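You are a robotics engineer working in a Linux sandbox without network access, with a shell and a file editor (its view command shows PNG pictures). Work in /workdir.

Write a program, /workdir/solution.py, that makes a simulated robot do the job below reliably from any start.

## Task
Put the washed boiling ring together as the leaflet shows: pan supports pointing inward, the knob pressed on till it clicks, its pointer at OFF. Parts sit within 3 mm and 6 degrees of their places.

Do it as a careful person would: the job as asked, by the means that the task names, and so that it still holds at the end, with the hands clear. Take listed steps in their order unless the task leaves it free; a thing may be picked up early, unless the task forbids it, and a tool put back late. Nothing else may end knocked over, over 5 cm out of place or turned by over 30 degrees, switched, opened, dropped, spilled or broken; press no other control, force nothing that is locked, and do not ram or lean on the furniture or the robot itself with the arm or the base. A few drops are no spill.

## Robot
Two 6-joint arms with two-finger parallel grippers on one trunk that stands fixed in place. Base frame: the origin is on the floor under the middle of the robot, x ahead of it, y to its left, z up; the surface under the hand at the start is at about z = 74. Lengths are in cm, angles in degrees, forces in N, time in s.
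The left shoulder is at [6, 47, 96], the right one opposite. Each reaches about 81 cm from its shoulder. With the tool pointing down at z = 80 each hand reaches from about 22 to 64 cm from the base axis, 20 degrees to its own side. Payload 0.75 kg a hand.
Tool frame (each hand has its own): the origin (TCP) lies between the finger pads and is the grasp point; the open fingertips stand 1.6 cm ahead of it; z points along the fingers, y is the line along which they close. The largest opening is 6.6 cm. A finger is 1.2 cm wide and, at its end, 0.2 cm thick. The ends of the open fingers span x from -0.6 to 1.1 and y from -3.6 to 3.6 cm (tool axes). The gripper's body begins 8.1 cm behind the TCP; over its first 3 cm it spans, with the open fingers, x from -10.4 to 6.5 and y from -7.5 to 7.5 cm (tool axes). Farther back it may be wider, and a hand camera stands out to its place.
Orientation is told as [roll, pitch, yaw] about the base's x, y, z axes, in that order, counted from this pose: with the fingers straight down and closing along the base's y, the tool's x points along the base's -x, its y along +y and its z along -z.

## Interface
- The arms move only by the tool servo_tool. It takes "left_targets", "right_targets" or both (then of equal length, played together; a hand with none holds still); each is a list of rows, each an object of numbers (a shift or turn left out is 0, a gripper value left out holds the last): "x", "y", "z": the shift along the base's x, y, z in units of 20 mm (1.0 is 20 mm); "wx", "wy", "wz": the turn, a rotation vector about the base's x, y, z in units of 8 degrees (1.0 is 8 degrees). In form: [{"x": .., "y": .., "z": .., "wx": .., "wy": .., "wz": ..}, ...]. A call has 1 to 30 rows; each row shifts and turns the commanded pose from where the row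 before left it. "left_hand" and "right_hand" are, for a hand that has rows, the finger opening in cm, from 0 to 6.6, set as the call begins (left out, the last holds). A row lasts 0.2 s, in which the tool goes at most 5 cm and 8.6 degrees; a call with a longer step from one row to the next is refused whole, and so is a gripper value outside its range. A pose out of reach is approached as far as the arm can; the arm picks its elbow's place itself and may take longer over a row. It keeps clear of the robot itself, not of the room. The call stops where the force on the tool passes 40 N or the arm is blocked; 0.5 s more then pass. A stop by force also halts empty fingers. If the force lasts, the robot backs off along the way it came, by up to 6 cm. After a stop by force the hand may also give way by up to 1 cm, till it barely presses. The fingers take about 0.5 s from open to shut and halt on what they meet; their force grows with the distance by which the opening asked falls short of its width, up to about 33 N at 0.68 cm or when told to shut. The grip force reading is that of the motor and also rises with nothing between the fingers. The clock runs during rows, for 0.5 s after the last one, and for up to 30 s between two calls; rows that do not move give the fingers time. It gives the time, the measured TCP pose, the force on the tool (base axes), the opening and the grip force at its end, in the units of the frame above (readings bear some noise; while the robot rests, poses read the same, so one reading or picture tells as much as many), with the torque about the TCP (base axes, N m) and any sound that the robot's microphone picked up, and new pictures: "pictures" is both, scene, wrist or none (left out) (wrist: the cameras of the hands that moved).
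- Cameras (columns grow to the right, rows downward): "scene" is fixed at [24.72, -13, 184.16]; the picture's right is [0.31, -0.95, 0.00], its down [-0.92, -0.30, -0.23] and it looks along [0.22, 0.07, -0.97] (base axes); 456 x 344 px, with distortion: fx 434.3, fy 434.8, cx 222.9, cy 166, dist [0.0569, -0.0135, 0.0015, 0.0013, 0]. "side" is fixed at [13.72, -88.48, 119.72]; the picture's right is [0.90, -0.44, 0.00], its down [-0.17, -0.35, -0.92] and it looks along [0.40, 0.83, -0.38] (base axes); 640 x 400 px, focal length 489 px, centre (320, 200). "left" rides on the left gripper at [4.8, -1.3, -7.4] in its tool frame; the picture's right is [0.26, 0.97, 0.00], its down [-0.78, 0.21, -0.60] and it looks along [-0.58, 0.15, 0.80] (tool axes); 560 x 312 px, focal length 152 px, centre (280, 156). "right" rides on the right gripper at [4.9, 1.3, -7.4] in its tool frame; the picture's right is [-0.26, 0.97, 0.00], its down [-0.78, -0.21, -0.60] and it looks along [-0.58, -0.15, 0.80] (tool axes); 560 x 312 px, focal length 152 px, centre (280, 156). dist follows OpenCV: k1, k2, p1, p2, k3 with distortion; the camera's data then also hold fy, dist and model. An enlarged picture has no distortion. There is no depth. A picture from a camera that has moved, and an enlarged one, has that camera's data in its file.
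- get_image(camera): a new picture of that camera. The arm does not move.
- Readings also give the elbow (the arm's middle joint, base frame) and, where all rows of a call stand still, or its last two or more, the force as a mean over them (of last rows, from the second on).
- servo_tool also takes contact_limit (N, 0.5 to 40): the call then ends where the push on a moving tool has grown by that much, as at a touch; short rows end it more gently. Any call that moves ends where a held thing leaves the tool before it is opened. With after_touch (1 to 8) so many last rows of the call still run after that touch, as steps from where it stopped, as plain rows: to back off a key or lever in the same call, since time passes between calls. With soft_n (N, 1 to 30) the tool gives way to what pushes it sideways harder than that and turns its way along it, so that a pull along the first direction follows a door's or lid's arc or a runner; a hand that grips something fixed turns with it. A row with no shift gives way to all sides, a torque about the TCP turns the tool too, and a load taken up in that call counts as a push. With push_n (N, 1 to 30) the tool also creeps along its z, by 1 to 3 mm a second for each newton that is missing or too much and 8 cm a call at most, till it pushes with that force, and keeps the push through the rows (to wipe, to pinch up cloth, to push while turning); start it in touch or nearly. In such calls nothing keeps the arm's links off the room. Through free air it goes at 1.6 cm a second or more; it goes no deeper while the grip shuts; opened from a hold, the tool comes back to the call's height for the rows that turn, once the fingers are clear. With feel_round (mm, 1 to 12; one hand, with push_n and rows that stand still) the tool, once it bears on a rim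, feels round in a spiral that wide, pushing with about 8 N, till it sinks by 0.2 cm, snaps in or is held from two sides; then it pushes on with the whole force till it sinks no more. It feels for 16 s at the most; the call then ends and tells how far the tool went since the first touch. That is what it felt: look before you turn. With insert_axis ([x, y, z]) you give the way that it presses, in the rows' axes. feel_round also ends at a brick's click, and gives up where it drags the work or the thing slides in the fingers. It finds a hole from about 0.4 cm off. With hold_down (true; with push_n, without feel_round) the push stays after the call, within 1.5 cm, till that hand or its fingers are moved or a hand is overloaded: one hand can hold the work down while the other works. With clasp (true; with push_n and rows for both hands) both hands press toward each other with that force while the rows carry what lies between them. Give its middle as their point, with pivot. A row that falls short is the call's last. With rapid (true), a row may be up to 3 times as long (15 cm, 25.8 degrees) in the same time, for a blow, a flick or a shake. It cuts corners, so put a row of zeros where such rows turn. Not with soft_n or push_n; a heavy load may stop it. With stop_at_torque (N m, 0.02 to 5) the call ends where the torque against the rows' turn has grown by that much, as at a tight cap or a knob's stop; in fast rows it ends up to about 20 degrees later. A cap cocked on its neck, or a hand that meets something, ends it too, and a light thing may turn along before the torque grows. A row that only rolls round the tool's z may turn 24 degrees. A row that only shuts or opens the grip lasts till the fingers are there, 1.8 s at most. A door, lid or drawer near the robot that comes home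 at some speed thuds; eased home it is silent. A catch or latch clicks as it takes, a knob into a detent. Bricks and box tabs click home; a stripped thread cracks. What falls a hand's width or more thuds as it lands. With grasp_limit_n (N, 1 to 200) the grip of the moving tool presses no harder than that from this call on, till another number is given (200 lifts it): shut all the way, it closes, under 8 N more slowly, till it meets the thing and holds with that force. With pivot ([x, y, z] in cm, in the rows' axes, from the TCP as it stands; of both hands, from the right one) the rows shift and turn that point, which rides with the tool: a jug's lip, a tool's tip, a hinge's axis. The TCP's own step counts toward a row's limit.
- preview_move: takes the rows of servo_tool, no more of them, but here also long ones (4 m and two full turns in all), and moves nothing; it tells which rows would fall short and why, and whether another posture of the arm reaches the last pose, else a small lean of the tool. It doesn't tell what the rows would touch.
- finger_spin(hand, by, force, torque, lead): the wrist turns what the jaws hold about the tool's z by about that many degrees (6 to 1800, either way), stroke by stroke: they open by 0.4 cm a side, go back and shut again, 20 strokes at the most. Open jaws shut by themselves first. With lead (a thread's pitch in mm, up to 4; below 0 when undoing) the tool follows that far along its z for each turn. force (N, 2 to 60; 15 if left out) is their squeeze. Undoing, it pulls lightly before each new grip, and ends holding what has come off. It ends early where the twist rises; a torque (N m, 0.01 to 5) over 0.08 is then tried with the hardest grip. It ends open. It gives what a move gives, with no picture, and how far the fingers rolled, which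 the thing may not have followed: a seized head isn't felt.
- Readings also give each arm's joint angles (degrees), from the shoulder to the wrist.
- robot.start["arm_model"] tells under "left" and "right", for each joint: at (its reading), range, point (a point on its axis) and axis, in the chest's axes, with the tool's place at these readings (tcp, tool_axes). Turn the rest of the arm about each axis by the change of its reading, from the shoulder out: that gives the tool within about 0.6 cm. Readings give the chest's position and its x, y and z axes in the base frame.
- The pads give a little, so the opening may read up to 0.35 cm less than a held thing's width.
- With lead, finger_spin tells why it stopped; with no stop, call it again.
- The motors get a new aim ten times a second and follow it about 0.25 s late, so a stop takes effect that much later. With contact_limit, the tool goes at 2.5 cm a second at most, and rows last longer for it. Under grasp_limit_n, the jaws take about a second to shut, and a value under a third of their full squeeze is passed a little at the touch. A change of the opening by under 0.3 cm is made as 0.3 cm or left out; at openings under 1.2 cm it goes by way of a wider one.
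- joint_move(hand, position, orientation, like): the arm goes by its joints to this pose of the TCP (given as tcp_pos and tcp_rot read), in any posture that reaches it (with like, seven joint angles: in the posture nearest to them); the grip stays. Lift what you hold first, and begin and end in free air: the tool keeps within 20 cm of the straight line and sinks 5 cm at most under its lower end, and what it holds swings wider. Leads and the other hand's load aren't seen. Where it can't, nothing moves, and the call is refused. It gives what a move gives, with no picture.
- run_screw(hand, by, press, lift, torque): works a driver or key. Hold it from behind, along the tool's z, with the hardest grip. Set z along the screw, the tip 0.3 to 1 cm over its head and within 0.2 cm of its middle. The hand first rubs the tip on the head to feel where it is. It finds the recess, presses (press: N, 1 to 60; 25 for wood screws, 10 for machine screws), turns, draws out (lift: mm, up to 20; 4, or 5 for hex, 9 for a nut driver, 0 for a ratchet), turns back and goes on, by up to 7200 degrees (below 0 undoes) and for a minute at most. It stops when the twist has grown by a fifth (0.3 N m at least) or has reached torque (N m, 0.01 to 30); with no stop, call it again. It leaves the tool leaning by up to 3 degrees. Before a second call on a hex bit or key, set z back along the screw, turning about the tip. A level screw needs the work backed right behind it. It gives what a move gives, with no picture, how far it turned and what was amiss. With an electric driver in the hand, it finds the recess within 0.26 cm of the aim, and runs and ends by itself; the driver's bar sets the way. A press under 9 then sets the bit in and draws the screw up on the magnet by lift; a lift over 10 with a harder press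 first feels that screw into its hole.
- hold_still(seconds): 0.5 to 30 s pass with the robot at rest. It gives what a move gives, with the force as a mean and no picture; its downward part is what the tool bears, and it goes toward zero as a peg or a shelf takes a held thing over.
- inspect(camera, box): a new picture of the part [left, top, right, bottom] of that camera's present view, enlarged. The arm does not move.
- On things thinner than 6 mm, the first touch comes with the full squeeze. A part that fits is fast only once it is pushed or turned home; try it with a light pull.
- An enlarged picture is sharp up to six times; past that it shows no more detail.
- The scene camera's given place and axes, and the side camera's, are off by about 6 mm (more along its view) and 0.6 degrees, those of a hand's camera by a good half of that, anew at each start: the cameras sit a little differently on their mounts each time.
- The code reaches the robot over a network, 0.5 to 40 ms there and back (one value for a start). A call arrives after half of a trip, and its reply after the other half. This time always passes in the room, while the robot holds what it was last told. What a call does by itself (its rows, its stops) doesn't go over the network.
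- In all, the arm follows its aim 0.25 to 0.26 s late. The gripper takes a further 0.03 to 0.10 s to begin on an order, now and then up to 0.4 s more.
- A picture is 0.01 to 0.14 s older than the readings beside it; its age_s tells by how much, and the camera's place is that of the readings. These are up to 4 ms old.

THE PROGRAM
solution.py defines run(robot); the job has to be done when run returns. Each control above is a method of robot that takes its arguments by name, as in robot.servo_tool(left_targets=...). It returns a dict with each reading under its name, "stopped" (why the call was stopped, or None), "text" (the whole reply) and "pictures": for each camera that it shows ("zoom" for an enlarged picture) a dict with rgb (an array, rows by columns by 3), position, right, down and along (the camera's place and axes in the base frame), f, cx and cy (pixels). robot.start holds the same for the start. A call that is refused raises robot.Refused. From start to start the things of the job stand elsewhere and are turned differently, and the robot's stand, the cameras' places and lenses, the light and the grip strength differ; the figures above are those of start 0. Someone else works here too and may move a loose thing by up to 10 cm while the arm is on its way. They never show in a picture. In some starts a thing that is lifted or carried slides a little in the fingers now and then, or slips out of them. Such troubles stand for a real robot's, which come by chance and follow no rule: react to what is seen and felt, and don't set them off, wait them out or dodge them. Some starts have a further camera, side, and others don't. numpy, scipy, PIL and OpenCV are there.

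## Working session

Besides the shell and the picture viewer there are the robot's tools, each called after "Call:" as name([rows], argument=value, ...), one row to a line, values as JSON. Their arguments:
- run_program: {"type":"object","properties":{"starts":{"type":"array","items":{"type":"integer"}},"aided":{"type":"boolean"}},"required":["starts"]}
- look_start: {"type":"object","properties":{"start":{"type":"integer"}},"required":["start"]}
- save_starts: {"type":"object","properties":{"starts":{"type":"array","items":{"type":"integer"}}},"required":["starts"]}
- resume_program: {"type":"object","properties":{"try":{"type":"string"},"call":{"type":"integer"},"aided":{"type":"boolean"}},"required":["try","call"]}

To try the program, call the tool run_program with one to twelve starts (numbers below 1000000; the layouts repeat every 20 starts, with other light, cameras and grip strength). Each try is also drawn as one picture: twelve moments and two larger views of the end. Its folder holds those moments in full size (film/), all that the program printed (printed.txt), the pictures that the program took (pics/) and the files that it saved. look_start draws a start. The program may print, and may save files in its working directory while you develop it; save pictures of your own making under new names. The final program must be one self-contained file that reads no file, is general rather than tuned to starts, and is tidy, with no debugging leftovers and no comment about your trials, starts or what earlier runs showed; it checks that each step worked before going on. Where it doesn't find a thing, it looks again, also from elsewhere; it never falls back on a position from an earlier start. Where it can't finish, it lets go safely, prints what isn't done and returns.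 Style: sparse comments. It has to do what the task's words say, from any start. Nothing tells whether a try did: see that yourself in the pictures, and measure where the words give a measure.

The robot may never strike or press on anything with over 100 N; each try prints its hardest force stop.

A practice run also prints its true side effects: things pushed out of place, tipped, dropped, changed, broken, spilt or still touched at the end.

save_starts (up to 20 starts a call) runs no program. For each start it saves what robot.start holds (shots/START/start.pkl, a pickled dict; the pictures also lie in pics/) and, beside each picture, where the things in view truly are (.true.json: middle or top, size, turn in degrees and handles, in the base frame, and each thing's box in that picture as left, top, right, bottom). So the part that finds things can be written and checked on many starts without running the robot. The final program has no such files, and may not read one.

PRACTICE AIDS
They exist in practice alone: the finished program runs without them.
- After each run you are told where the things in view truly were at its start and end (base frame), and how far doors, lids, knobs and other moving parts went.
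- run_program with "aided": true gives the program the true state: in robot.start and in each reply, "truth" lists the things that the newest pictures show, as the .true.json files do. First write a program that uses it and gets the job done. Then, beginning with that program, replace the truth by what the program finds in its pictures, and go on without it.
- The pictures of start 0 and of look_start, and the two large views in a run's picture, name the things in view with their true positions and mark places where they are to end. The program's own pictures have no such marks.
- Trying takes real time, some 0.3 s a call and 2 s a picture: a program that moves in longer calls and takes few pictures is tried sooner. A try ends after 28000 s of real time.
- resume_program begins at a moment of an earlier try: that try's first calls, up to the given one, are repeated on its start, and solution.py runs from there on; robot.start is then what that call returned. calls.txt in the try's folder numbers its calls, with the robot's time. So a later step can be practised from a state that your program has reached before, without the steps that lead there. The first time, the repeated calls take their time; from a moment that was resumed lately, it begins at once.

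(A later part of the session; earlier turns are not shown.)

```bash
cd /workdir; ls; ls src dev runs; cat src/*.py
```

```text
dev
pics
runs
shots
solution.py
src
start0
v
dev:
T.pkl
ba.py
base0.py
body.pkl
body.py
eng.py
fing.py
fing2.py
kin.pkl
kin1.py
lag.py
lg.py
rec.py

runs:
002_start0
003_start0
004_start0
005_start0
006_start0
007_start0
007_start12
007_start5
008_start0
009_start0
009_start13
009_start3
009_start5

src:
a_head.py
b_shapes.py
c_models.py
d_fit.py
e_kin.py
"""Puts the boiling ring together: dish, head, large crown, cover ring, small crown, cap, supports, knob.

Edge models of the parts are fitted to the pictures. Poses are 4 x 4 matrices, lengths are in cm.
"""
import cv2
import numpy as np
from scipy.optimize import least_squares
from scipy.spatial import ConvexHull
from scipy.spatial.transform import Rotation

DEG = np.pi / 180
UP = np.array([0., 0., 1.])
TOOL_DOWN = np.diag([-1., 1., -1.])


def pose(at=(0, 0, 0), rot=None, yaw=0.):
    T = np.eye(4)
    T[:3, :3] = turn([0, 0, yaw * DEG]) if rot is None else rot
    T[:3, 3] = at
    return T


def turn(vector):
    return Rotation.from_rotvec(vector).as_matrix()


def inv(T):
    return pose(-T[:3, :3].T @ T[:3, 3], T[:3, :3].T)


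def apply(T, points):
    return np.asarray(points, float) @ T[:3, :3].T + T[:3, 3]


def nudge(step):
    return pose(step[:3], turn(step[3:]))


def change(A, B):
    """Shift and rotation vector that lead from A to B, in A's axes."""
    D = inv(A) @ B
    return np.r_[D[:3, 3], Rotation.from_matrix(D[:3, :3]).as_rotvec()]


def spread(shift, tilt, yaw=None):
    """Covariance of a pose from standard deviations in cm and degrees."""
    angles = np.r_[np.broadcast_to(tilt, 2), np.max(tilt) if yaw is None else yaw]
    return np.diag(np.r_[np.broadcast_to(shift, 3), angles * DEG] ** 2)


def carried(cov, T):
    """Covariance of X @ T from that of X."""
    R, t = T[:3, :3].T, T[:3, 3]
    A = np.block([[R, R @ np.cross(t, np.eye(3))], [np.zeros((3, 3)), R]])
    return A @ cov @ A.T


def yaw_of(T):
    return np.arctan2(T[1, 0], T[0, 0]) / DEG


def tilt_of(T):
    return np.arccos(np.clip(T[2, 2], -1, 1)) / DEG


def wrap(angle):
    return (angle + 180) % 360 - 180


def norm(v):
    return np.linalg.norm(v, axis=-1)


# ---------------------------------------------------------------- shapes

def along_lines(lines, step):
    """Points and tangents along straight lines; step(point) is the spacing wanted there."""
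    a, b = np.reshape(lines, (-1, 2, 3)).transpose(1, 0, 2)
    count = np.maximum(1, np.round(norm(b - a) / step((a + b) / 2))).astype(int)
    line = np.repeat(np.arange(len(a)), count)
    t = (np.arange(len(line)) - (np.cumsum(count) - count)[line] + .5) / count[line]
    return a[line] + t[:, None] * (b - a)[line], ((b - a) / norm(b - a)[:, None])[line]


class Lathe:
    """A solid of revolution from its closed (radius, height) outline; soft lists corners that show no edge."""

    def __init__(self, outline, at=(0, 0, 0), soft=()):
        self.outline, self.at, self.soft = np.array(outline, float), np.array(at, float), soft

    def edges(self, eye, step):
        e = eye - self.at
        found, lines = [], []
        for i, ((r, z), (r2, z2)) in enumerate(zip(self.outline, np.roll(self.outline, -1, 0))):
            if r > 0 and i not in self.soft:
                n = max(8, int(2 * np.pi * r / step(self.at + z * UP)))
                a = (np.arange(n) + .37 * i) * 2 * np.pi / n
                found.append((np.c_[r * np.cos(a), r * np.sin(a), z + 0 * a] + self.at,
                              np.c_[-np.sin(a), np.cos(a), 0 * a]))
            if z2 - z > .25 and r > 0:
                c = (r + (r2 - r) / (z2 - z) * (e[2] - z)) / max(norm(e[:2]), 1e-6)
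                for a in np.arctan2(e[1], e[0]) + np.array([1, -1]) * np.arccos(c) if abs(c) < .95 else ():
                    out = np.array([np.cos(a), np.sin(a), 0])
                    lines.append([self.at + r * out + z * UP, self.at + r2 * out + z2 * UP])
        return found + ([along_lines(lines, step)] if lines else [])

    def hides(self, points, rays):
        p = points - self.at
        hit = np.zeros(len(p), bool)
        for (r, z), (r2, z2) in zip(self.outline, np.roll(self.outline, -1, 0)):
            if abs(z2 - z) < 1e-3:
                t = (z - p[:, 2]) / (rays[:, 2] + 1e-12)
                radius = norm(p[:, :2] + t[:, None] * rays[:, :2])
                hit |= (t > .006) & (t < 1) & (radius > min(r, r2)) & (radius < max(r, r2))
            elif r or r2:
                k = (r2 - r) / (z2 - z)
                m, n = r + k * (p[:, 2] - z), k * rays[:, 2]
                a = (rays[:, :2] ** 2).sum(1) - n * n + 1e-12
                b = (p[:, :2] * rays[:, :2]).sum(1) - m * n
                disc = b * b - a * ((p[:, :2] ** 2).sum(1) - m * m)
                for sign in (1, -1):
                    t = (-b + sign * np.sqrt(np.abs(disc))) / a
                    h = p[:, 2] + t * rays[:, 2]
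                    hit |= (disc > 0) & (t > .006) & (t < 1) & (h > min(z, z2)) & (h < max(z, z2))
        return hit


class Block:
    """The convex hull of some points; lines, if given, are the only edges that it shows."""

    def __init__(self, points, lines=None):
        points = np.array(points, float)
        hull = ConvexHull(points)
        self.planes = np.unique(hull.equations.round(5), axis=0)
        if lines is None:
            lines = [points[np.delete(hull.simplices[i], k)] for i in range(len(hull.simplices)) for k in range(3)
                     if hull.neighbors[i, k] > i
                     and hull.equations[i, :3] @ hull.equations[hull.neighbors[i, k], :3] < .97]
        self.lines = lines

    def edges(self, eye, step):
        return [along_lines(self.lines, step)] if len(self.lines) else []

    def hides(self, points, rays):
        room = -(points @ self.planes[:, :3].T + self.planes[:, 3]) - .01
        speed = rays @ self.planes[:, :3].T + 1e-12
        t = room / speed
        return np.where(speed < 0, t, 0).max(1).clip(0) < np.where(speed > 0, t, 1).min(1).clip(None, 1)


class Paint:
    """Closed outlines on a level face."""

    def __init__(self, outlines, z):
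        self.lines = [[(*a, z), (*b, z)] for o in outlines for a, b in zip(o, np.roll(o, -1, 0))]

    def edges(self, eye, step):
        return [along_lines(self.lines, step)]

    def hides(self, points, rays):
        return np.zeros(len(points), bool)


def box(xs, ys, zs):
    return [(x, y, z) for x in xs for y in ys for z in zs]


def circle(x, y, r, n=12):
    return [(x + r * np.cos(a), y + r * np.sin(a)) for a in np.arange(n) * 2 * np.pi / n]


def edge_points(things, eye, step):
    """Edge samples of [(shapes, pose), ...], in the frame that these poses share."""
    found = [(apply(T, p), t @ T[:3, :3].T) for shapes, T in things for shape in shapes
             for p, t in shape.edges(apply(inv(T), eye), lambda q: step(apply(T, q)))]
    return np.vstack([p for p, _ in found]), np.vstack([t for _, t in found])


def hidden(things, points, eye):
    hit = np.zeros(len(points), bool)
    for shapes, T in things:
        local, local_eye = apply(inv(T), points), apply(inv(T), eye)
        for shape in shapes:
            hit[~hit] = shape.hides(local[~hit], local_eye - local[~hit])
    return hit


# ---------------------------------------------------------------- the things
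# The world frame is the body's: origin on the deck under the burner, x away from the knob, z up.

TABLE = -7.
STEM = np.array([-15.95, 0, 0])
SOCKETS = [pose(yaw=a) @ pose([11.88, 0, 0], yaw=180) for a in (45, -45, 135, -135)]
TIPS = pose([.42, 0, 1.42])


def finger_shapes(gap):
    """The fingers in the frame of their tips."""
    shapes = []
    for side in (1, -1):
        def at(x, y, z):
            return x, side * (y + gap / 2), z
        a, b, c, d, e = at(.5, 0, 0), at(.5, .17, 0), at(-.5, 0, 0), at(1.43, 2.23, -4.6), at(-2.13, .46, -4.6)
        shapes.append(Block([a, b, c, d, e, at(1.43, .46, -4.6), at(-.5, .17, 0), at(-2.13, 2.23, -4.6)],
                            [(a, b), (a, c), (b, d), (c, e)]))
        root = (1.4, -4.2), (2.3, -5.2), (2.4, -6.2), (1.7, -8), (-3.5, -8), (-3.3, -6), (-2, -4.2)
        shapes.append(Block([at(x, y, z) for x, z in root for y in (.45, 2.65)], []))
    return shapes


def body_shapes():
    rim = [(-19, -13.05, -.15), (13.05, -13.05, -.15), (13.05, 13.05, -.15), (-19, 13.05, -.15)]
    strokes = [[(STEM[0] + a, y + b) for a, b in ((-.37, -.055), (-.37, .055), (.37, .055), (.37, -.055))]
               for y in (3.965, 3.275, -2.605, -3.125, -3.425, -4.65, -5.17)]
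    shapes = [Block(box((-19, 13.05), (-13.05, 13.05), (-6, -.15)), list(zip(rim, rim[1:] + rim[:1]))),
              Lathe([(3.24, 0), (3.24, 1.68), (2.94, 2), (2.3, 2), (2.15, 1.83), (2.15, 0)], soft=(0, 5)),
              Lathe([(0, 0), (.295, 0), (.295, 1.32), (.2, 1.47), (0, 1.47)], STEM),
              Paint(strokes + [circle(STEM[0], 2.32, .235), circle(STEM[0], 4.565, .385),
                               circle(STEM[0], 4.565, .28), circle(0, 0, .36)], 0)]
    for socket in SOCKETS:
        for yaw, d, w in ((0, 2.62, 1.09), (180, 2.62, 1.09), (90, 1.09, 2.62), (270, 1.09, 2.62)):
            lines = apply(socket @ pose(yaw=yaw), [[(d + t, -w - t, z), (d + t, w + t, z)] for t, z in
                                                   ((0, -.04), (0, .55), (.2, .88), (.41, .88), (.41, -.04))])
            shapes.append(Block(lines.reshape(-1, 3), lines))
    return shapes


BODY = (body_shapes(), np.eye(4))


# ---------------------------------------------------------------- fitting

class Picture:
    """A picture without distortion, with what the fitting needs of it."""

    def __init__(self, data):
        self.rgb, self.f = np.ascontiguousarray(data['rgb']), data['f']
        self.centre = np.array([data['cx'], data['cy']]) - .5
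        self.size = np.array(self.rgb.shape[1::-1])
        axes = np.column_stack([data['right'], data['down'], data['along']])
        self.camera = pose(data['position'], Rotation.from_matrix(axes).as_matrix())
        self.smooth = cv2.GaussianBlur(np.sqrt(self.rgb.astype(np.float32) + 12) * 20, (0, 0), .8)
        self.noise = max(.9, float(np.median(norm(np.diff(self.smooth[::3], axis=1)))))
        self._near = None

    def pixel(self, points):
        return self.f * points[..., :2] / np.maximum(points[..., 2:], 1e-3) + self.centre

    def inside(self, uv, margin=3):
        return ((uv > margin) & (uv < self.size - 1 - margin)).all(-1)

    def strength(self, gradient):
        excess = np.maximum(gradient - 1.3 * self.noise, 0)
        return excess / (excess + 2.5 * self.noise)

    def near(self):
        """For eight directions and three widths: how near to each pixel an edge of that direction runs."""
        if self._near is None:
            image = cv2.GaussianBlur(self.smooth, (0, 0), .7)
            gx, gy = (cv2.Sobel(image, -1, a, 1 - a, scale=1 / 8) for a in (1, 0))
            xx, xy, yy = (gx * gx).sum(2), (gx * gy).sum(2), (gy * gy).sum(2)
            angle, size = np.arctan2(2 * xy, xx - yy), np.sqrt(xx + yy)
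            power = self.strength(1.5 * size) * (size >= cv2.blur(size, (5, 5)))
            maps = np.zeros((3, 8) + size.shape, np.float32)
            for k in range(8):
                part = power * np.maximum(np.cos(angle - k * np.pi / 4), 0) ** 2
                for level, w in enumerate((3, 7, 13)):
                    wide = cv2.dilate(part, np.ones((w, w), np.uint8))
                    maps[level, k] = cv2.blur(wide, (w, w)) - .7 * cv2.blur(wide, (3 * w + 8,) * 2)
            self._near = maps
        return self._near

    def crossings(self, uv, normal, reach):
        """Places and strengths of the edges that cross each normal."""
        s = np.arange(-reach - 2, reach + 3)
        total = 0
        for side in (-1.5, 0, 1.5):
            m = (uv + side * normal[:, ::-1] * [-1, 1])[:, None] + s[:, None] * normal[:, None]
            total = total + cv2.remap(self.smooth, m.astype(np.float32), None, cv2.INTER_LINEAR,
                                      borderMode=cv2.BORDER_REPLICATE)
        g = norm(total[:, 2:] - total[:, :-2]) / 6
        a, b, c = g[:, :-2], g[:, 1:-1], g[:, 2:]
        peak = (b > a) & (b >= c)
        return s[2:-2] + peak * (c - a) / (2 * (2 * b - a - c) + 1e-6), peak * self.strength(b)


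class Fit:
    """Fits the pose, in the camera's frame, of a rigid group of things; screens only hide parts of it."""

    def __init__(self, pictures, things, guess, cov, screens=(), tries=3):
        self.pictures = sorted(pictures, key=lambda p: -p.f)
        self.things, self.screens, self.guess, self.prior = things, list(screens), guess, np.linalg.inv(cov)
        starts = [guess] + (self.search(cov, tries) if tries else [])
        results = [self.refine(T, (3, 1.6), 7) for T in starts]
        best = max(results, key=lambda r: r[0])[1]
        _, self.pose, self.cov, self.match, self.count = self.refine(best, (1.6, 1.1, .9), 4)

    def samples(self, T, spacing):
        """For each picture: the visible edge points that no sharper one shows, and their normals there."""
        eye = inv(T)[:3, 3]
        f = self.pictures[0].f
        points, tangents = edge_points(self.things, eye, lambda q: spacing * norm(q - eye) / f)
        seen = apply(T, points)
        shown = [p.inside(p.pixel(seen)) & (seen[:, 2] > 2) for p in self.pictures]
        free = np.any(shown, 0)
        free[free] = ~hidden(self.things, points[free], eye)
        free[free] = ~hidden(self.screens, seen[free], np.zeros(3))
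        for picture, inside in zip(self.pictures, shown):
            uv = picture.pixel(seen)
            t = (picture.pixel(seen + .01 * tangents @ T[:3, :3].T) - uv) * norm(seen)[:, None] * 100 / picture.f
            take = free & inside & (norm(t) > .25) & (np.random.RandomState(0).rand(len(uv)) < norm(t) * picture.f / f)
            free &= ~inside
            if take.any():
                yield picture, points[take], t[take, ::-1] * [-1, 1] / norm(t[take])[:, None]

    def search(self, cov, keep):
        """Draws poses around the guess and narrows down on the best."""
        rng = np.random.RandomState(1)
        sets = list(self.samples(self.guess, 8))
        total = sum(len(p) for _, p, _ in sets)
        if total < 10:
            return []
        sets = [(pic, p[::1 + total // 250], n[::1 + total // 250]) for pic, p, n in sets]
        root = np.linalg.cholesky(cov)
        draws = rng.randn(3000, 6) * 1.2
        for level, count, width in ((2, 60, .3), (2, 40, .16), (1, 30, .08), (1, 20, .04), (0, 0, 0)):
            steps = draws @ root.T
            R, t = self.guess[:3, :3] @ turn(steps[:, 3:]), apply(self.guess, steps[:, :3])
            score = 0
            for picture, points, normal in sets:
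                uv = picture.pixel(points @ R.transpose(0, 2, 1) + t[:, None])
                u, v = (uv + .5).clip(0, picture.size - 1).astype(int).transpose(2, 0, 1)
                k = np.round(np.arctan2(normal[:, 1], normal[:, 0]) * 8 / np.pi).astype(int) % 8
                score = score + (picture.near()[level, k, v, u] * picture.inside(uv, 0)).sum(1)
            score = score / sum(len(p) for _, p, _ in sets) - .001 * (draws ** 2).sum(1)
            draws = draws[np.argsort(-score)]
            if count:
                jitter = rng.randn(900, 6) * width * rng.choice([.5, 1, 2], (900, 1))
                draws = np.vstack([draws[:count], draws[np.arange(900) % count] + jitter])
        chosen = []
        for d in draws[:150]:
            if len(chosen) < keep and all(norm(d - c) > .5 for c in chosen):
                chosen.append(d)
        return [self.guess @ nudge(root @ d) for d in chosen]

    def refine(self, T, widths, spacing):
        for width in widths:
            found = []
            for picture, points, normal in self.samples(T, spacing):
                seen = apply(T, points)
                slope = np.c_[normal, -(normal * seen[:, :2]).sum(1) / seen[:, 2]] * picture.f / seen[:, 2:]
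                slope = slope @ T[:3, :3]
                found.append((np.c_[slope, np.cross(points, slope)],
                              *picture.crossings(picture.pixel(seen), normal, int(3 * width + 1))))
            if not found:
                return -np.inf, T, np.linalg.inv(self.prior), 0., 0
            J, places, power = (np.vstack(a) for a in zip(*found))
            off, step = change(self.guess, T), np.zeros(6)
            share = spacing / 12 / (1 + len(J) * spacing / 2500)
            for _ in range(8):
                kernel = power * np.exp(-.5 * ((places - (J @ step)[:, None]) / width) ** 2)
                mass = kernel.sum(1)
                weight = share * mass ** 2 / (mass ** 2 + .1) / (.6 * width) ** 2
                information = J.T @ (weight[:, None] * J) + self.prior
                target = (kernel * places).sum(1) / (mass + 1e-9)
                step = np.linalg.solve(information, J.T @ (weight * target) - self.prior @ off)
            T = T @ nudge(step)
        best = kernel.max(1)
        value = share * 2 * (best - .15).sum() - .5 * (off + step) @ self.prior @ (off + step)
        return value, T, np.linalg.inv(information), float(np.mean(best > .2)), len(J)


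# ---------------------------------------------------------------- kinematics

UPPER_ARM, FOREARM, HAND = np.array([5.96, 30.]), 30., 19.98
SIDE = {'left': 1, 'right': -1}
LIMITS = np.array([[-175, -104, 2, -175, -105, -175], [175, 70, 178, 175, 126, 175]]) * DEG
AXES = np.array([UP, [0, 1, 0], [0, 1, 0], UP, [0, 1, 0], UP])


def shoulder(hand):
    return np.array([6., 47. * SIDE[hand], 96.])


def forward(hand, q):
    """The tool's pose and its Jacobian (base axes); every joint counts right-handed."""
    links = [0 * UP, 0 * UP, [UPPER_ARM[0], 0, UPPER_ARM[1]], FOREARM * UP, 0 * UP, 0 * UP]
    T, points, axes = pose(shoulder(hand)), [], []
    for link, axis, angle in zip(links, AXES, q):
        T = T @ pose(link, turn(axis * angle))
        points.append(T[:3, 3])
        axes.append(T[:3, :3] @ axis)
    T = T @ pose(HAND * UP)
    return T, np.c_[np.cross(axes, T[:3, 3] - points), axes].T


def joints(hand, T):
    """Joint angles for tool poses (..., 4, 4), and how many cm the wrist could go farther."""
    wrist = T[..., :3, 3] - HAND * T[..., :3, 2] - shoulder(hand)
    upper, lean = norm(UPPER_ARM), np.arctan2(*UPPER_ARM)
    r, z, d = norm(wrist[..., :2]), wrist[..., 2], norm(wrist)
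    bend = np.arccos(np.clip((d * d - upper ** 2 - FOREARM ** 2) / (2 * upper * FOREARM), -1, 1))
    q0 = np.arctan2(wrist[..., 1], wrist[..., 0])
    q1 = np.arctan2(r, z) - np.arctan2(FOREARM * np.sin(bend), upper + FOREARM * np.cos(bend)) - lean
    q2 = bend + lean
    arm = turn(q0[..., None] * UP) @ turn((q1 + q2)[..., None] * AXES[1])
    M = np.swapaxes(arm, -1, -2) @ T[..., :3, :3]
    q = np.stack([q0, q1, q2, np.arctan2(M[..., 1, 2], M[..., 0, 2]), np.arccos(M[..., 2, 2].clip(-1, 1)),
                  np.arctan2(M[..., 2, 1], -M[..., 2, 0])], -1)
    lowest = LIMITS[1, 1] + lean
    low = FOREARM - np.hypot(r - upper * np.sin(lowest), z - upper * np.cos(lowest))
    return q, np.where(np.arctan2(r, z) > lowest, low, upper + FOREARM - d)
```

```bash
cd /workdir; for f in dev/lg.py dev/eng.py dev/ba.py dev/fing.py dev/kin1.py dev/rec.py; do echo "#### $f"; cat $f; done; echo; echo "#### solution"; cat solution.py | tail -n 90
```

```text
#### dev/lg.py
import pickle,cv2,numpy as np,glob
def rundir(n): return glob.glob(f'/workdir/runs/{n}')[0] if isinstance(n,str) else glob.glob(f'/workdir/runs/{int(n):03d}_*')[0]
def load(n): return pickle.load(open(rundir(n)+'/log.pkl','rb'))
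def pics(L): 
    return [(i,e[1],c,p,e[3]) for i,e in enumerate(L) for c,p in e[3].get('pictures',{}).items()]
def mosaic(ims,cols,name='a',size=None,scale=1):
    if size is None: size=(int(ims[0].shape[1]*scale),int(ims[0].shape[0]*scale))
    ims=[cv2.resize(i if i.ndim==3 else np.dstack([i]*3),size,interpolation=cv2.INTER_AREA if size[0]<i.shape[1] else cv2.INTER_CUBIC) for i in ims]
    while len(ims)%cols: ims.append(np.zeros_like(ims[0]))
    cv2.imwrite(f'/workdir/v/{name}.png',np.vstack([np.hstack(ims[i:i+cols]) for i in range(0,len(ims),cols)])[...,::-1])
def proj(c,P):
    d=np.asarray(P,float)-c['position']; z=d@c['along']
    return np.stack([c['cx']+c['f']*(d@c['right'])/z,c['cy']+c['f']*(d@c['down'])/z],-1)
def rect(cs,o,ex,ey,xr,yr,s,grid=1):
    xs=np.arange(xr[0],xr[1],1/s); ys=np.arange(yr[1],yr[0],-1/s)
    X,Y=np.meshgrid(xs,ys); P=np.array(o)+X[...,None]*np.array(ex)+Y[...,None]*np.array(ey)
    out=np.zeros(X.shape+(3,),np.uint8)
    for c in cs:
        uv=(proj(c,P)-0.5).astype(np.float32); h,w=c['rgb'].shape[:2]
        m=(uv[...,0]>0)&(uv[...,0]<w-1)&(uv[...,1]>0)&(uv[...,1]<h-1)
        out[m]=cv2.remap(c['rgb'],uv[...,0],uv[...,1],cv2.INTER_CUBIC)[m]
    for x in np.arange(np.ceil(xr[0]),xr[1],grid):
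        for y in np.arange(np.ceil(yr[0]),yr[1],grid):
            cv2.circle(out,(int(round((x-xr[0])*s)),int(round((yr[1]-y)*s))),1,(0,255,255) if x%5 or y%5 else (255,0,0),-1)
    return out
_load=load
def load(n):
    L=_load(n)
    for e in L:
        for p in e[3].get('pictures',{}).values():
            if 'jpg' in p: p['rgb']=cv2.imdecode(p.pop('jpg'),1)
    return L
#### dev/eng.py
import os,sys
for f in sorted(os.listdir('/workdir/src')):
    if f.endswith('.py'): exec(compile(open('/workdir/src/'+f).read(),f,'exec'))
from lg import *
np.set_printoptions(precision=2,suppress=True,linewidth=170)
def overlay(pic,things,T,screens=(),col=(0,255,0),im=None,sc=1,sp=3):
    if im is None: im=cv2.resize(pic.rgb,None,fx=sc,fy=sc,interpolation=cv2.INTER_CUBIC)
    f=Fit.__new__(Fit); f.pictures=[pic]; f.things=things; f.screens=list(screens)
    for _,P,n in f.samples(T,sp):
        for u,v in (pic.pixel(apply(T,P))+.5)*sc: im[min(int(v),im.shape[0]-1),min(int(u),im.shape[1]-1)]=col
    return im
def tcp(r,h): return pose(r[h+'_tcp_pos'],Rotation.from_euler('xyz',r[h+'_tcp_rot'],degrees=True).as_matrix()@TOOL_DOWN)
def fmt(s): return np.r_[s[:3],s[3:]/DEG]
#### dev/ba.py
from eng import *
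class V:
    """pictures of one camera pose; T = group pose in camera; build(p)->(things,screens)"""
    def __init__(s,pictures,T,build,cov): s.pics=sorted(pictures,key=lambda p:-p.f); s.T=T; s.T0=T.copy(); s.build=build; s.info=np.linalg.inv(cov)
def bundle(views,p,free,widths=(3,2,1.5,1.2,1,1),sd=.15,sp=4,verbose=True):
    p=dict(p); p0=dict(p); n=len(free)
    for w in widths:
        S=np.eye(n)/sd**2; g=-np.array([p[k]-p0[k] for k in free])/sd**2; back=[]; tot=[]
        for v in views:
            T=v.T; eye=inv(T)[:3,3]; f=v.pics[0].f
            things,screens=v.build(p); step=lambda q:sp*norm(q-eye)/f
            P,Tg=edge_points(things,eye,step)
            D=[]
            for k in free:
                for e in (1e-5,-1e-5,1e-7,-1e-7):
                    Q=edge_points(v.build(dict(p,**{k:p[k]+e}))[0],eye,step)[0]
                    if Q.shape==P.shape and abs(Q-P).max()<30*abs(e): D.append((Q-P)/e); break
                else: D.append(0*P)
            D=np.stack(D,-1) if n else np.zeros(P.shape+(0,))
            X=apply(T,P); free_=(X[:,2]>2)&np.any([q.inside(q.pixel(X)) for q in v.pics],0)
            free_[free_]=~hidden(things,P[free_],eye); free_[free_]=~hidden(screens,X[free_],np.zeros(3))
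            rows=[]
            for q in v.pics:
                uv=q.pixel(X); t=(q.pixel(X+.01*Tg@T[:3,:3].T)-uv)*norm(X)[:,None]*100/q.f
                m=free_&q.inside(uv)&(norm(t)>.25); free_&=~q.inside(uv)
                if not m.any(): continue
                nn=t[m,::-1]*[-1,1]/norm(t[m])[:,None]; x=X[m]
                sl=np.c_[nn,-(nn*x[:,:2]).sum(1)/x[:,2]]*q.f/x[:,2:]@T[:3,:3]
                pl,pw=q.crossings(uv[m],nn,int(3*w+1))
                K=pw*np.exp(-.5*(pl/w)**2); ms=K.sum(1); tg=(K*pl).sum(1)/(ms+1e-9)
                rows.append((np.c_[sl,np.cross(P[m],sl)],np.einsum('ni,nik->nk',sl,D[m]),tg,ms**2/(ms**2+.1)*q.f/f,K.max(1)))
            if not rows: back.append(None); continue
            A,B,r,W,km=(np.concatenate(a) for a in zip(*rows)); r=r*1.3
            tot.append(np.mean(km>.2))
            H=A.T@(W[:,None]*A)+v.info; C=A.T@(W[:,None]*B); a=A.T@(W*r)-v.info@change(v.T0,T); Hi=np.linalg.inv(H)
            S+=B.T@(W[:,None]*B)-C.T@Hi@C; g+=B.T@(W*r)-C.T@Hi@a; back.append((Hi,a,C))
        d=np.linalg.solve(S,g) if n else np.zeros(0)
        for k,x in zip(free,d): p[k]+=x
        for v,b in zip(views,back):
            if b: v.T=v.T@nudge(b[0]@(b[1]-b[2]@d))
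    if verbose:
        print('match',np.round(tot,2))
        if n: print(' '.join(f'{k}={p[k]:.3f}({s*1000:.0f})' for k,s in zip(free,np.sqrt(np.diag(np.linalg.inv(S))))))
    return p
def groups(n,hand,tags=None):
    """zoom pictures grouped by stop"""
    out=[]; L=load(n); cur=None
    for i,(name,tag,k,r) in enumerate(L):
        if name in('inspect','get_image'):
            if k['camera']==hand and (tags is None or tag in tags):
                if cur is None: cur=[[],r,i]; out.append(cur)
                cur[0].append(Picture(list(r['pictures'].values())[0]))
        else: cur=None
    return out
#### dev/fing.py
from ba import *
p=dict(x1=1.0,x0=0.0,t=.2,xa=2.25,ya=.45,yo=2.3,xb=-1.9,yb=.45,y0=0.)
def fingers(p,gap):
    out=[]
    for s in (1,-1):
        q=lambda x,y,z:(x,s*(y+gap/2+p['y0']),z)
        A,B,C,D,E,F=q(p['x1'],0,1.6),q(p['x1'],p['t'],1.6),q(p['x0'],0,1.6),q(p['xa'],p['ya'],-3),q(p['xa'],p['yo'],-3),q(p['xb'],p['yb'],-3)
        out.append(Block([A,B,C,D,E,F,q(p['x0'],p['t'],1.6),q(p['xb'],p['yo'],-3)],[(A,B),(A,C),(B,E),(C,F)]))
        out.append(Block([q(x,y,z) for x,z in((2.2,-2.7),(2.85,-3.7),(2.9,-4.6),(2.2,-6),(-2.8,-6),(-2.8,-4.4),(-1.8,-2.7)) for y in (.6,2.6)],[]))
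    return [(out,np.eye(4))]
MOUNT={}
for h,s in(('left',-1),('right',1)):
    a=np.array([-.577,-.153*s,.803]); r=np.array([-.257*s,.966,0]); a/=norm(a); r-=a*(a@r); r/=norm(r)
    MOUNT[h]=pose([4.85,1.29*s,-7.43],np.column_stack([r,np.cross(a,r),a]))
if __name__=='__main__':
    vs=[]
    for n,h in((5,'left'),(6,'right')):
        for ps,r,i in groups(n,h,['f']):
            g=r[h+'_finger_gap']; v=V([q for q in ps if q.f>200],inv(MOUNT[h]),lambda p,g=g:(fingers(p,g),[]),spread(.5,.35)); v.h=h; v.g=g; vs.append(v)
    for h in('left','right'):
        v=[v for v in vs if v.h==h][0]
        f=Fit(v.pics,fingers(p,v.g),v.T,carried(spread(.45,.35),v.T)); print(h,fmt(change(MOUNT[h],inv(f.pose))),f.match)
        for u in vs:
            if u.h==h: u.T=f.pose.copy()
    p=bundle(vs,p,['x0','t','xa','ya','yo','xb','yb','y0'],widths=(8,8,6,6,4,4,3,3,2,2,1.5,1,1),sd=.3)
    for v in vs: print(v.h,v.g,inv(v.T)[:3,3]-MOUNT[v.h][:3,3],fmt(change(MOUNT[v.h],inv(v.T))))
    mosaic([overlay(q,fingers(p,v.g),v.T) for v in (vs[0],vs[5]) for q in v.pics],2,'a')
#### dev/kin1.py
from ba import *
from fing import MOUNT
def truth(L): return L[0][3]['truth']
def bodyT(L):
    t=[t for t in truth(L) if 'body' in t['name']][0]
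    return pose([t['centre'][0],t['centre'][1],81],yaw=t['yaw']+90)@pose([2,0,0])
def handeye(pics,h,gap=6.6):
    T=inv(MOUNT[h])@TIPS
    return Fit(pics,[(finger_shapes(gap),np.eye(4))],T,carried(spread([.25,.25,.45],.3),T)).pose
if __name__=='__main__':
  out={}
  for n in ('007_start0','007_start5','007_start12'):
    L=load(n); B=bodyT(L)
    for h in ('right','left'):
        G=groups(n,h); Es=[handeye(g[0][:3],h) for g in G[:6]]; E=Es[0].copy(); E[:3,3]=np.median([e[:3,3] for e in Es],0)
        print(n,h,'E sd',np.std([e[:3,3] for e in Es],0)); rows=[]
        for ps,r,i in G:
            A=tcp(r,h)@TIPS; T=E@inv(A)@B; scr=[(finger_shapes(6.6),E)]
            c=carried(spread(.6,3),inv(A)@B)
            f=Fit(ps[:1],[BODY],T,c,scr); f=Fit(ps[:3],[BODY],f.pose,carried(spread(.3,1),inv(A)@B),scr)
            W=inv(f.pose)@E; Bt=B@W; cv=carried(f.cov,W)
            rows.append((joints(h,tcp(r,h))[0],A,W,cv,f.match,f.count,i,f.pose))
            if n=='007_start5': print(i,A[:3,3].round(),'q',(rows[-1][0]/DEG).round(),Bt[:3,3]-A[:3,3],Rotation.from_matrix(Bt[:3,:3]@A[:3,:3].T).as_rotvec()/DEG,round(f.match,2),f.count,fmt(np.sqrt(np.diag(cv)))[[2,3]])
        out[n,h]=(B,E,rows)
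  pickle.dump(out,open('kin.pkl','wb'))
#### dev/rec.py

import pickle as _pk, time as _tm
np.set_printoptions(precision=2,suppress=True,linewidth=170)
class Recorder:
    """records all calls"""
    def __init__(s,robot):
        s.robot=robot; s.start=robot.start; s.Refused=robot.Refused; s.last=dict(robot.start); s.tag=''; s.log=[('start','',{},robot.start)]; s.notes=[]
    def __getattr__(s,name):
        def f(**k):
            r=getattr(s.robot,name)(**k); s.last.update({a:b for a,b in r.items() if a!='pictures'})
            P={c:dict(p,rgb=None,file=len(s.log)) for c,p in r.get('pictures',{}).items()}
            for c,p in r.get('pictures',{}).items(): P[c]['jpg']=cv2.imencode('.png',p['rgb'])[1]
            s.log.append((name,s.tag,k,dict(s.last,pictures=P))); return r
        return f
    def dump(s): _pk.dump(s.log,open('log.pkl','wb')); _pk.dump(s.notes,open('notes.pkl','wb'))

#### solution
    return np.linalg.norm(v, axis=-1)


# ---------------------------------------------------------------- kinematics

UPPER_ARM, FOREARM, HAND = np.array([5.96, 30.]), 30., 19.98
SIDE = {'left': 1, 'right': -1}
LIMITS = np.array([[-175, -104, 2, -175, -105, -175], [175, 70, 178, 175, 126, 175]]) * DEG
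AXES = np.array([UP, [0, 1, 0], [0, 1, 0], UP, [0, 1, 0], UP])


def shoulder(hand):
    return np.array([6., 47. * SIDE[hand], 96.])


def forward(hand, q):
    """The tool's pose and its Jacobian (base axes); every joint counts right-handed."""
    links = [0 * UP, 0 * UP, [UPPER_ARM[0], 0, UPPER_ARM[1]], FOREARM * UP, 0 * UP, 0 * UP]
    T, points, axes = pose(shoulder(hand)), [], []
    for link, axis, angle in zip(links, AXES, q):
        T = T @ pose(link, turn(axis * angle))
        points.append(T[:3, 3])
        axes.append(T[:3, :3] @ axis)
    T = T @ pose(HAND * UP)
    return T, np.c_[np.cross(axes, T[:3, 3] - points), axes].T


def joints(hand, T):
    """Joint angles for tool poses (..., 4, 4), and how many cm the wrist could go farther."""
    wrist = T[..., :3, 3] - HAND * T[..., :3, 2] - shoulder(hand)
    upper, lean = norm(UPPER_ARM), np.arctan2(*UPPER_ARM)
    r, z, d = norm(wrist[..., :2]), wrist[..., 2], norm(wrist)
    bend = np.arccos(np.clip((d * d - upper ** 2 - FOREARM ** 2) / (2 * upper * FOREARM), -1, 1))
    q0 = np.arctan2(wrist[..., 1], wrist[..., 0])
    q1 = np.arctan2(r, z) - np.arctan2(FOREARM * np.sin(bend), upper + FOREARM * np.cos(bend)) - lean
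    q2 = bend + lean
    arm = turn(q0[..., None] * UP) @ turn((q1 + q2)[..., None] * AXES[1])
    M = np.swapaxes(arm, -1, -2) @ T[..., :3, :3]
    q = np.stack([q0, q1, q2, np.arctan2(M[..., 1, 2], M[..., 0, 2]), np.arccos(M[..., 2, 2].clip(-1, 1)),
                  np.arctan2(M[..., 2, 1], -M[..., 2, 0])], -1)
    lowest = LIMITS[1, 1] + lean
    low = FOREARM - np.hypot(r - upper * np.sin(lowest), z - upper * np.cos(lowest))
    return q, np.where(np.arctan2(r, z) > lowest, low, upper + FOREARM - d)


import pickle as _pk, time as _tm
np.set_printoptions(precision=2,suppress=True,linewidth=170)
class Recorder:
    """records all calls"""
    def __init__(s,robot):
        s.robot=robot; s.start=robot.start; s.Refused=robot.Refused; s.last=dict(robot.start); s.tag=''; s.log=[('start','',{},robot.start)]; s.notes=[]
    def __getattr__(s,name):
        def f(**k):
            r=getattr(s.robot,name)(**k); s.last.update({a:b for a,b in r.items() if a!='pictures'})
            P={c:dict(p,rgb=None,file=len(s.log)) for c,p in r.get('pictures',{}).items()}
            for c,p in r.get('pictures',{}).items(): P[c]['jpg']=cv2.imencode('.png',p['rgb'])[1]
            s.log.append((name,s.tag,k,dict(s.last,pictures=P))); return r
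        return f
    def dump(s): _pk.dump(s.log,open('log.pkl','wb')); _pk.dump(s.notes,open('notes.pkl','wb'))
def run(robot):
    R=Recorder(robot); rng=np.random.RandomState(3)
    def read(h): return pose(R.last[h+'_tcp_pos'],Rotation.from_euler('xyz',R.last[h+'_tcp_rot'],degrees=True).as_matrix()@TOOL_DOWN)
    cmd={h:read(h) for h in SIDE}
    def go(h,T):
        q0=joints(h,cmd[h])[0]; q1=joints(h,T)[0]; n=int(max(3,abs(q1-q0).max()/DEG/4,norm(T[:3,3]-cmd[h][:3,3])/2)); rows=[]
        for t in np.arange(1,n+1)/n:
            N=forward(h,q0+(q1-q0)*t)[0]; d=np.r_[(N[:3,3]-cmd[h][:3,3])/2,Rotation.from_matrix(N[:3,:3]@cmd[h][:3,:3].T).as_rotvec()/DEG/8]
            k=int(np.ceil(max(norm(d[:3])/2.4,norm(d[3:]),.01))); rows+=[dict(zip(('x','y','z','wx','wy','wz'),map(float,d/k)))]*k; cmd[h]=N
        rows+=[{}]*2
        for i in range(0,len(rows),30): r=R.servo_tool(**{h+'_targets':rows[i:i+30]})
        if r['stopped'] or norm(read(h)[:3,3]-T[:3,3])>1.8: print(h,r['stopped'],read(h)[:3,3],T[:3,3],q1/DEG)
    B=np.array([t for t in robot.start['truth'] if 'body' in t['name']][0]['centre'])
    park={h:pose([20,50*SIDE[h],106],TOOL_DOWN) for h in SIDE}
    try:
        for h in SIDE: go(h,park[h])
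        R.get_image(camera='scene')
        for h in SIDE:
            k=0
            for _ in range(20000):
                p=B*[1,1,0]+[rng.uniform(-16,14),rng.uniform(-20,20),rng.uniform(90,98)]
                v=p-shoulder(h); a=np.arctan2(v[1],v[0]); b=a+rng.randn()*.7
                T=pose(p,turn(np.array([np.sin(b),-np.cos(b),0])*rng.uniform(0,45)*DEG)@turn(UP*(a+rng.uniform(-2,2)))@TOOL_DOWN)
                q,m=joints(h,T); cam=apply(T,[4.85,0,-7.43]); d=T[:3,:3].T@(B+[0,0,3]-cam); d/=norm(d)
                if m<1.5 or (q<LIMITS[0]+.15).any() or (q>LIMITS[1]-.03).any() or abs(q[3])>1.3 or d@[-.1,0,1]<.92: continue
                go(h,T); R.tag='b'; R.get_image(camera=h)
                for x in (0,280): R.inspect(camera=h,box=[x,0,x+280,156])
                k+=1
                if k==24: break
            go(h,park[h])
    finally: R.dump()
```

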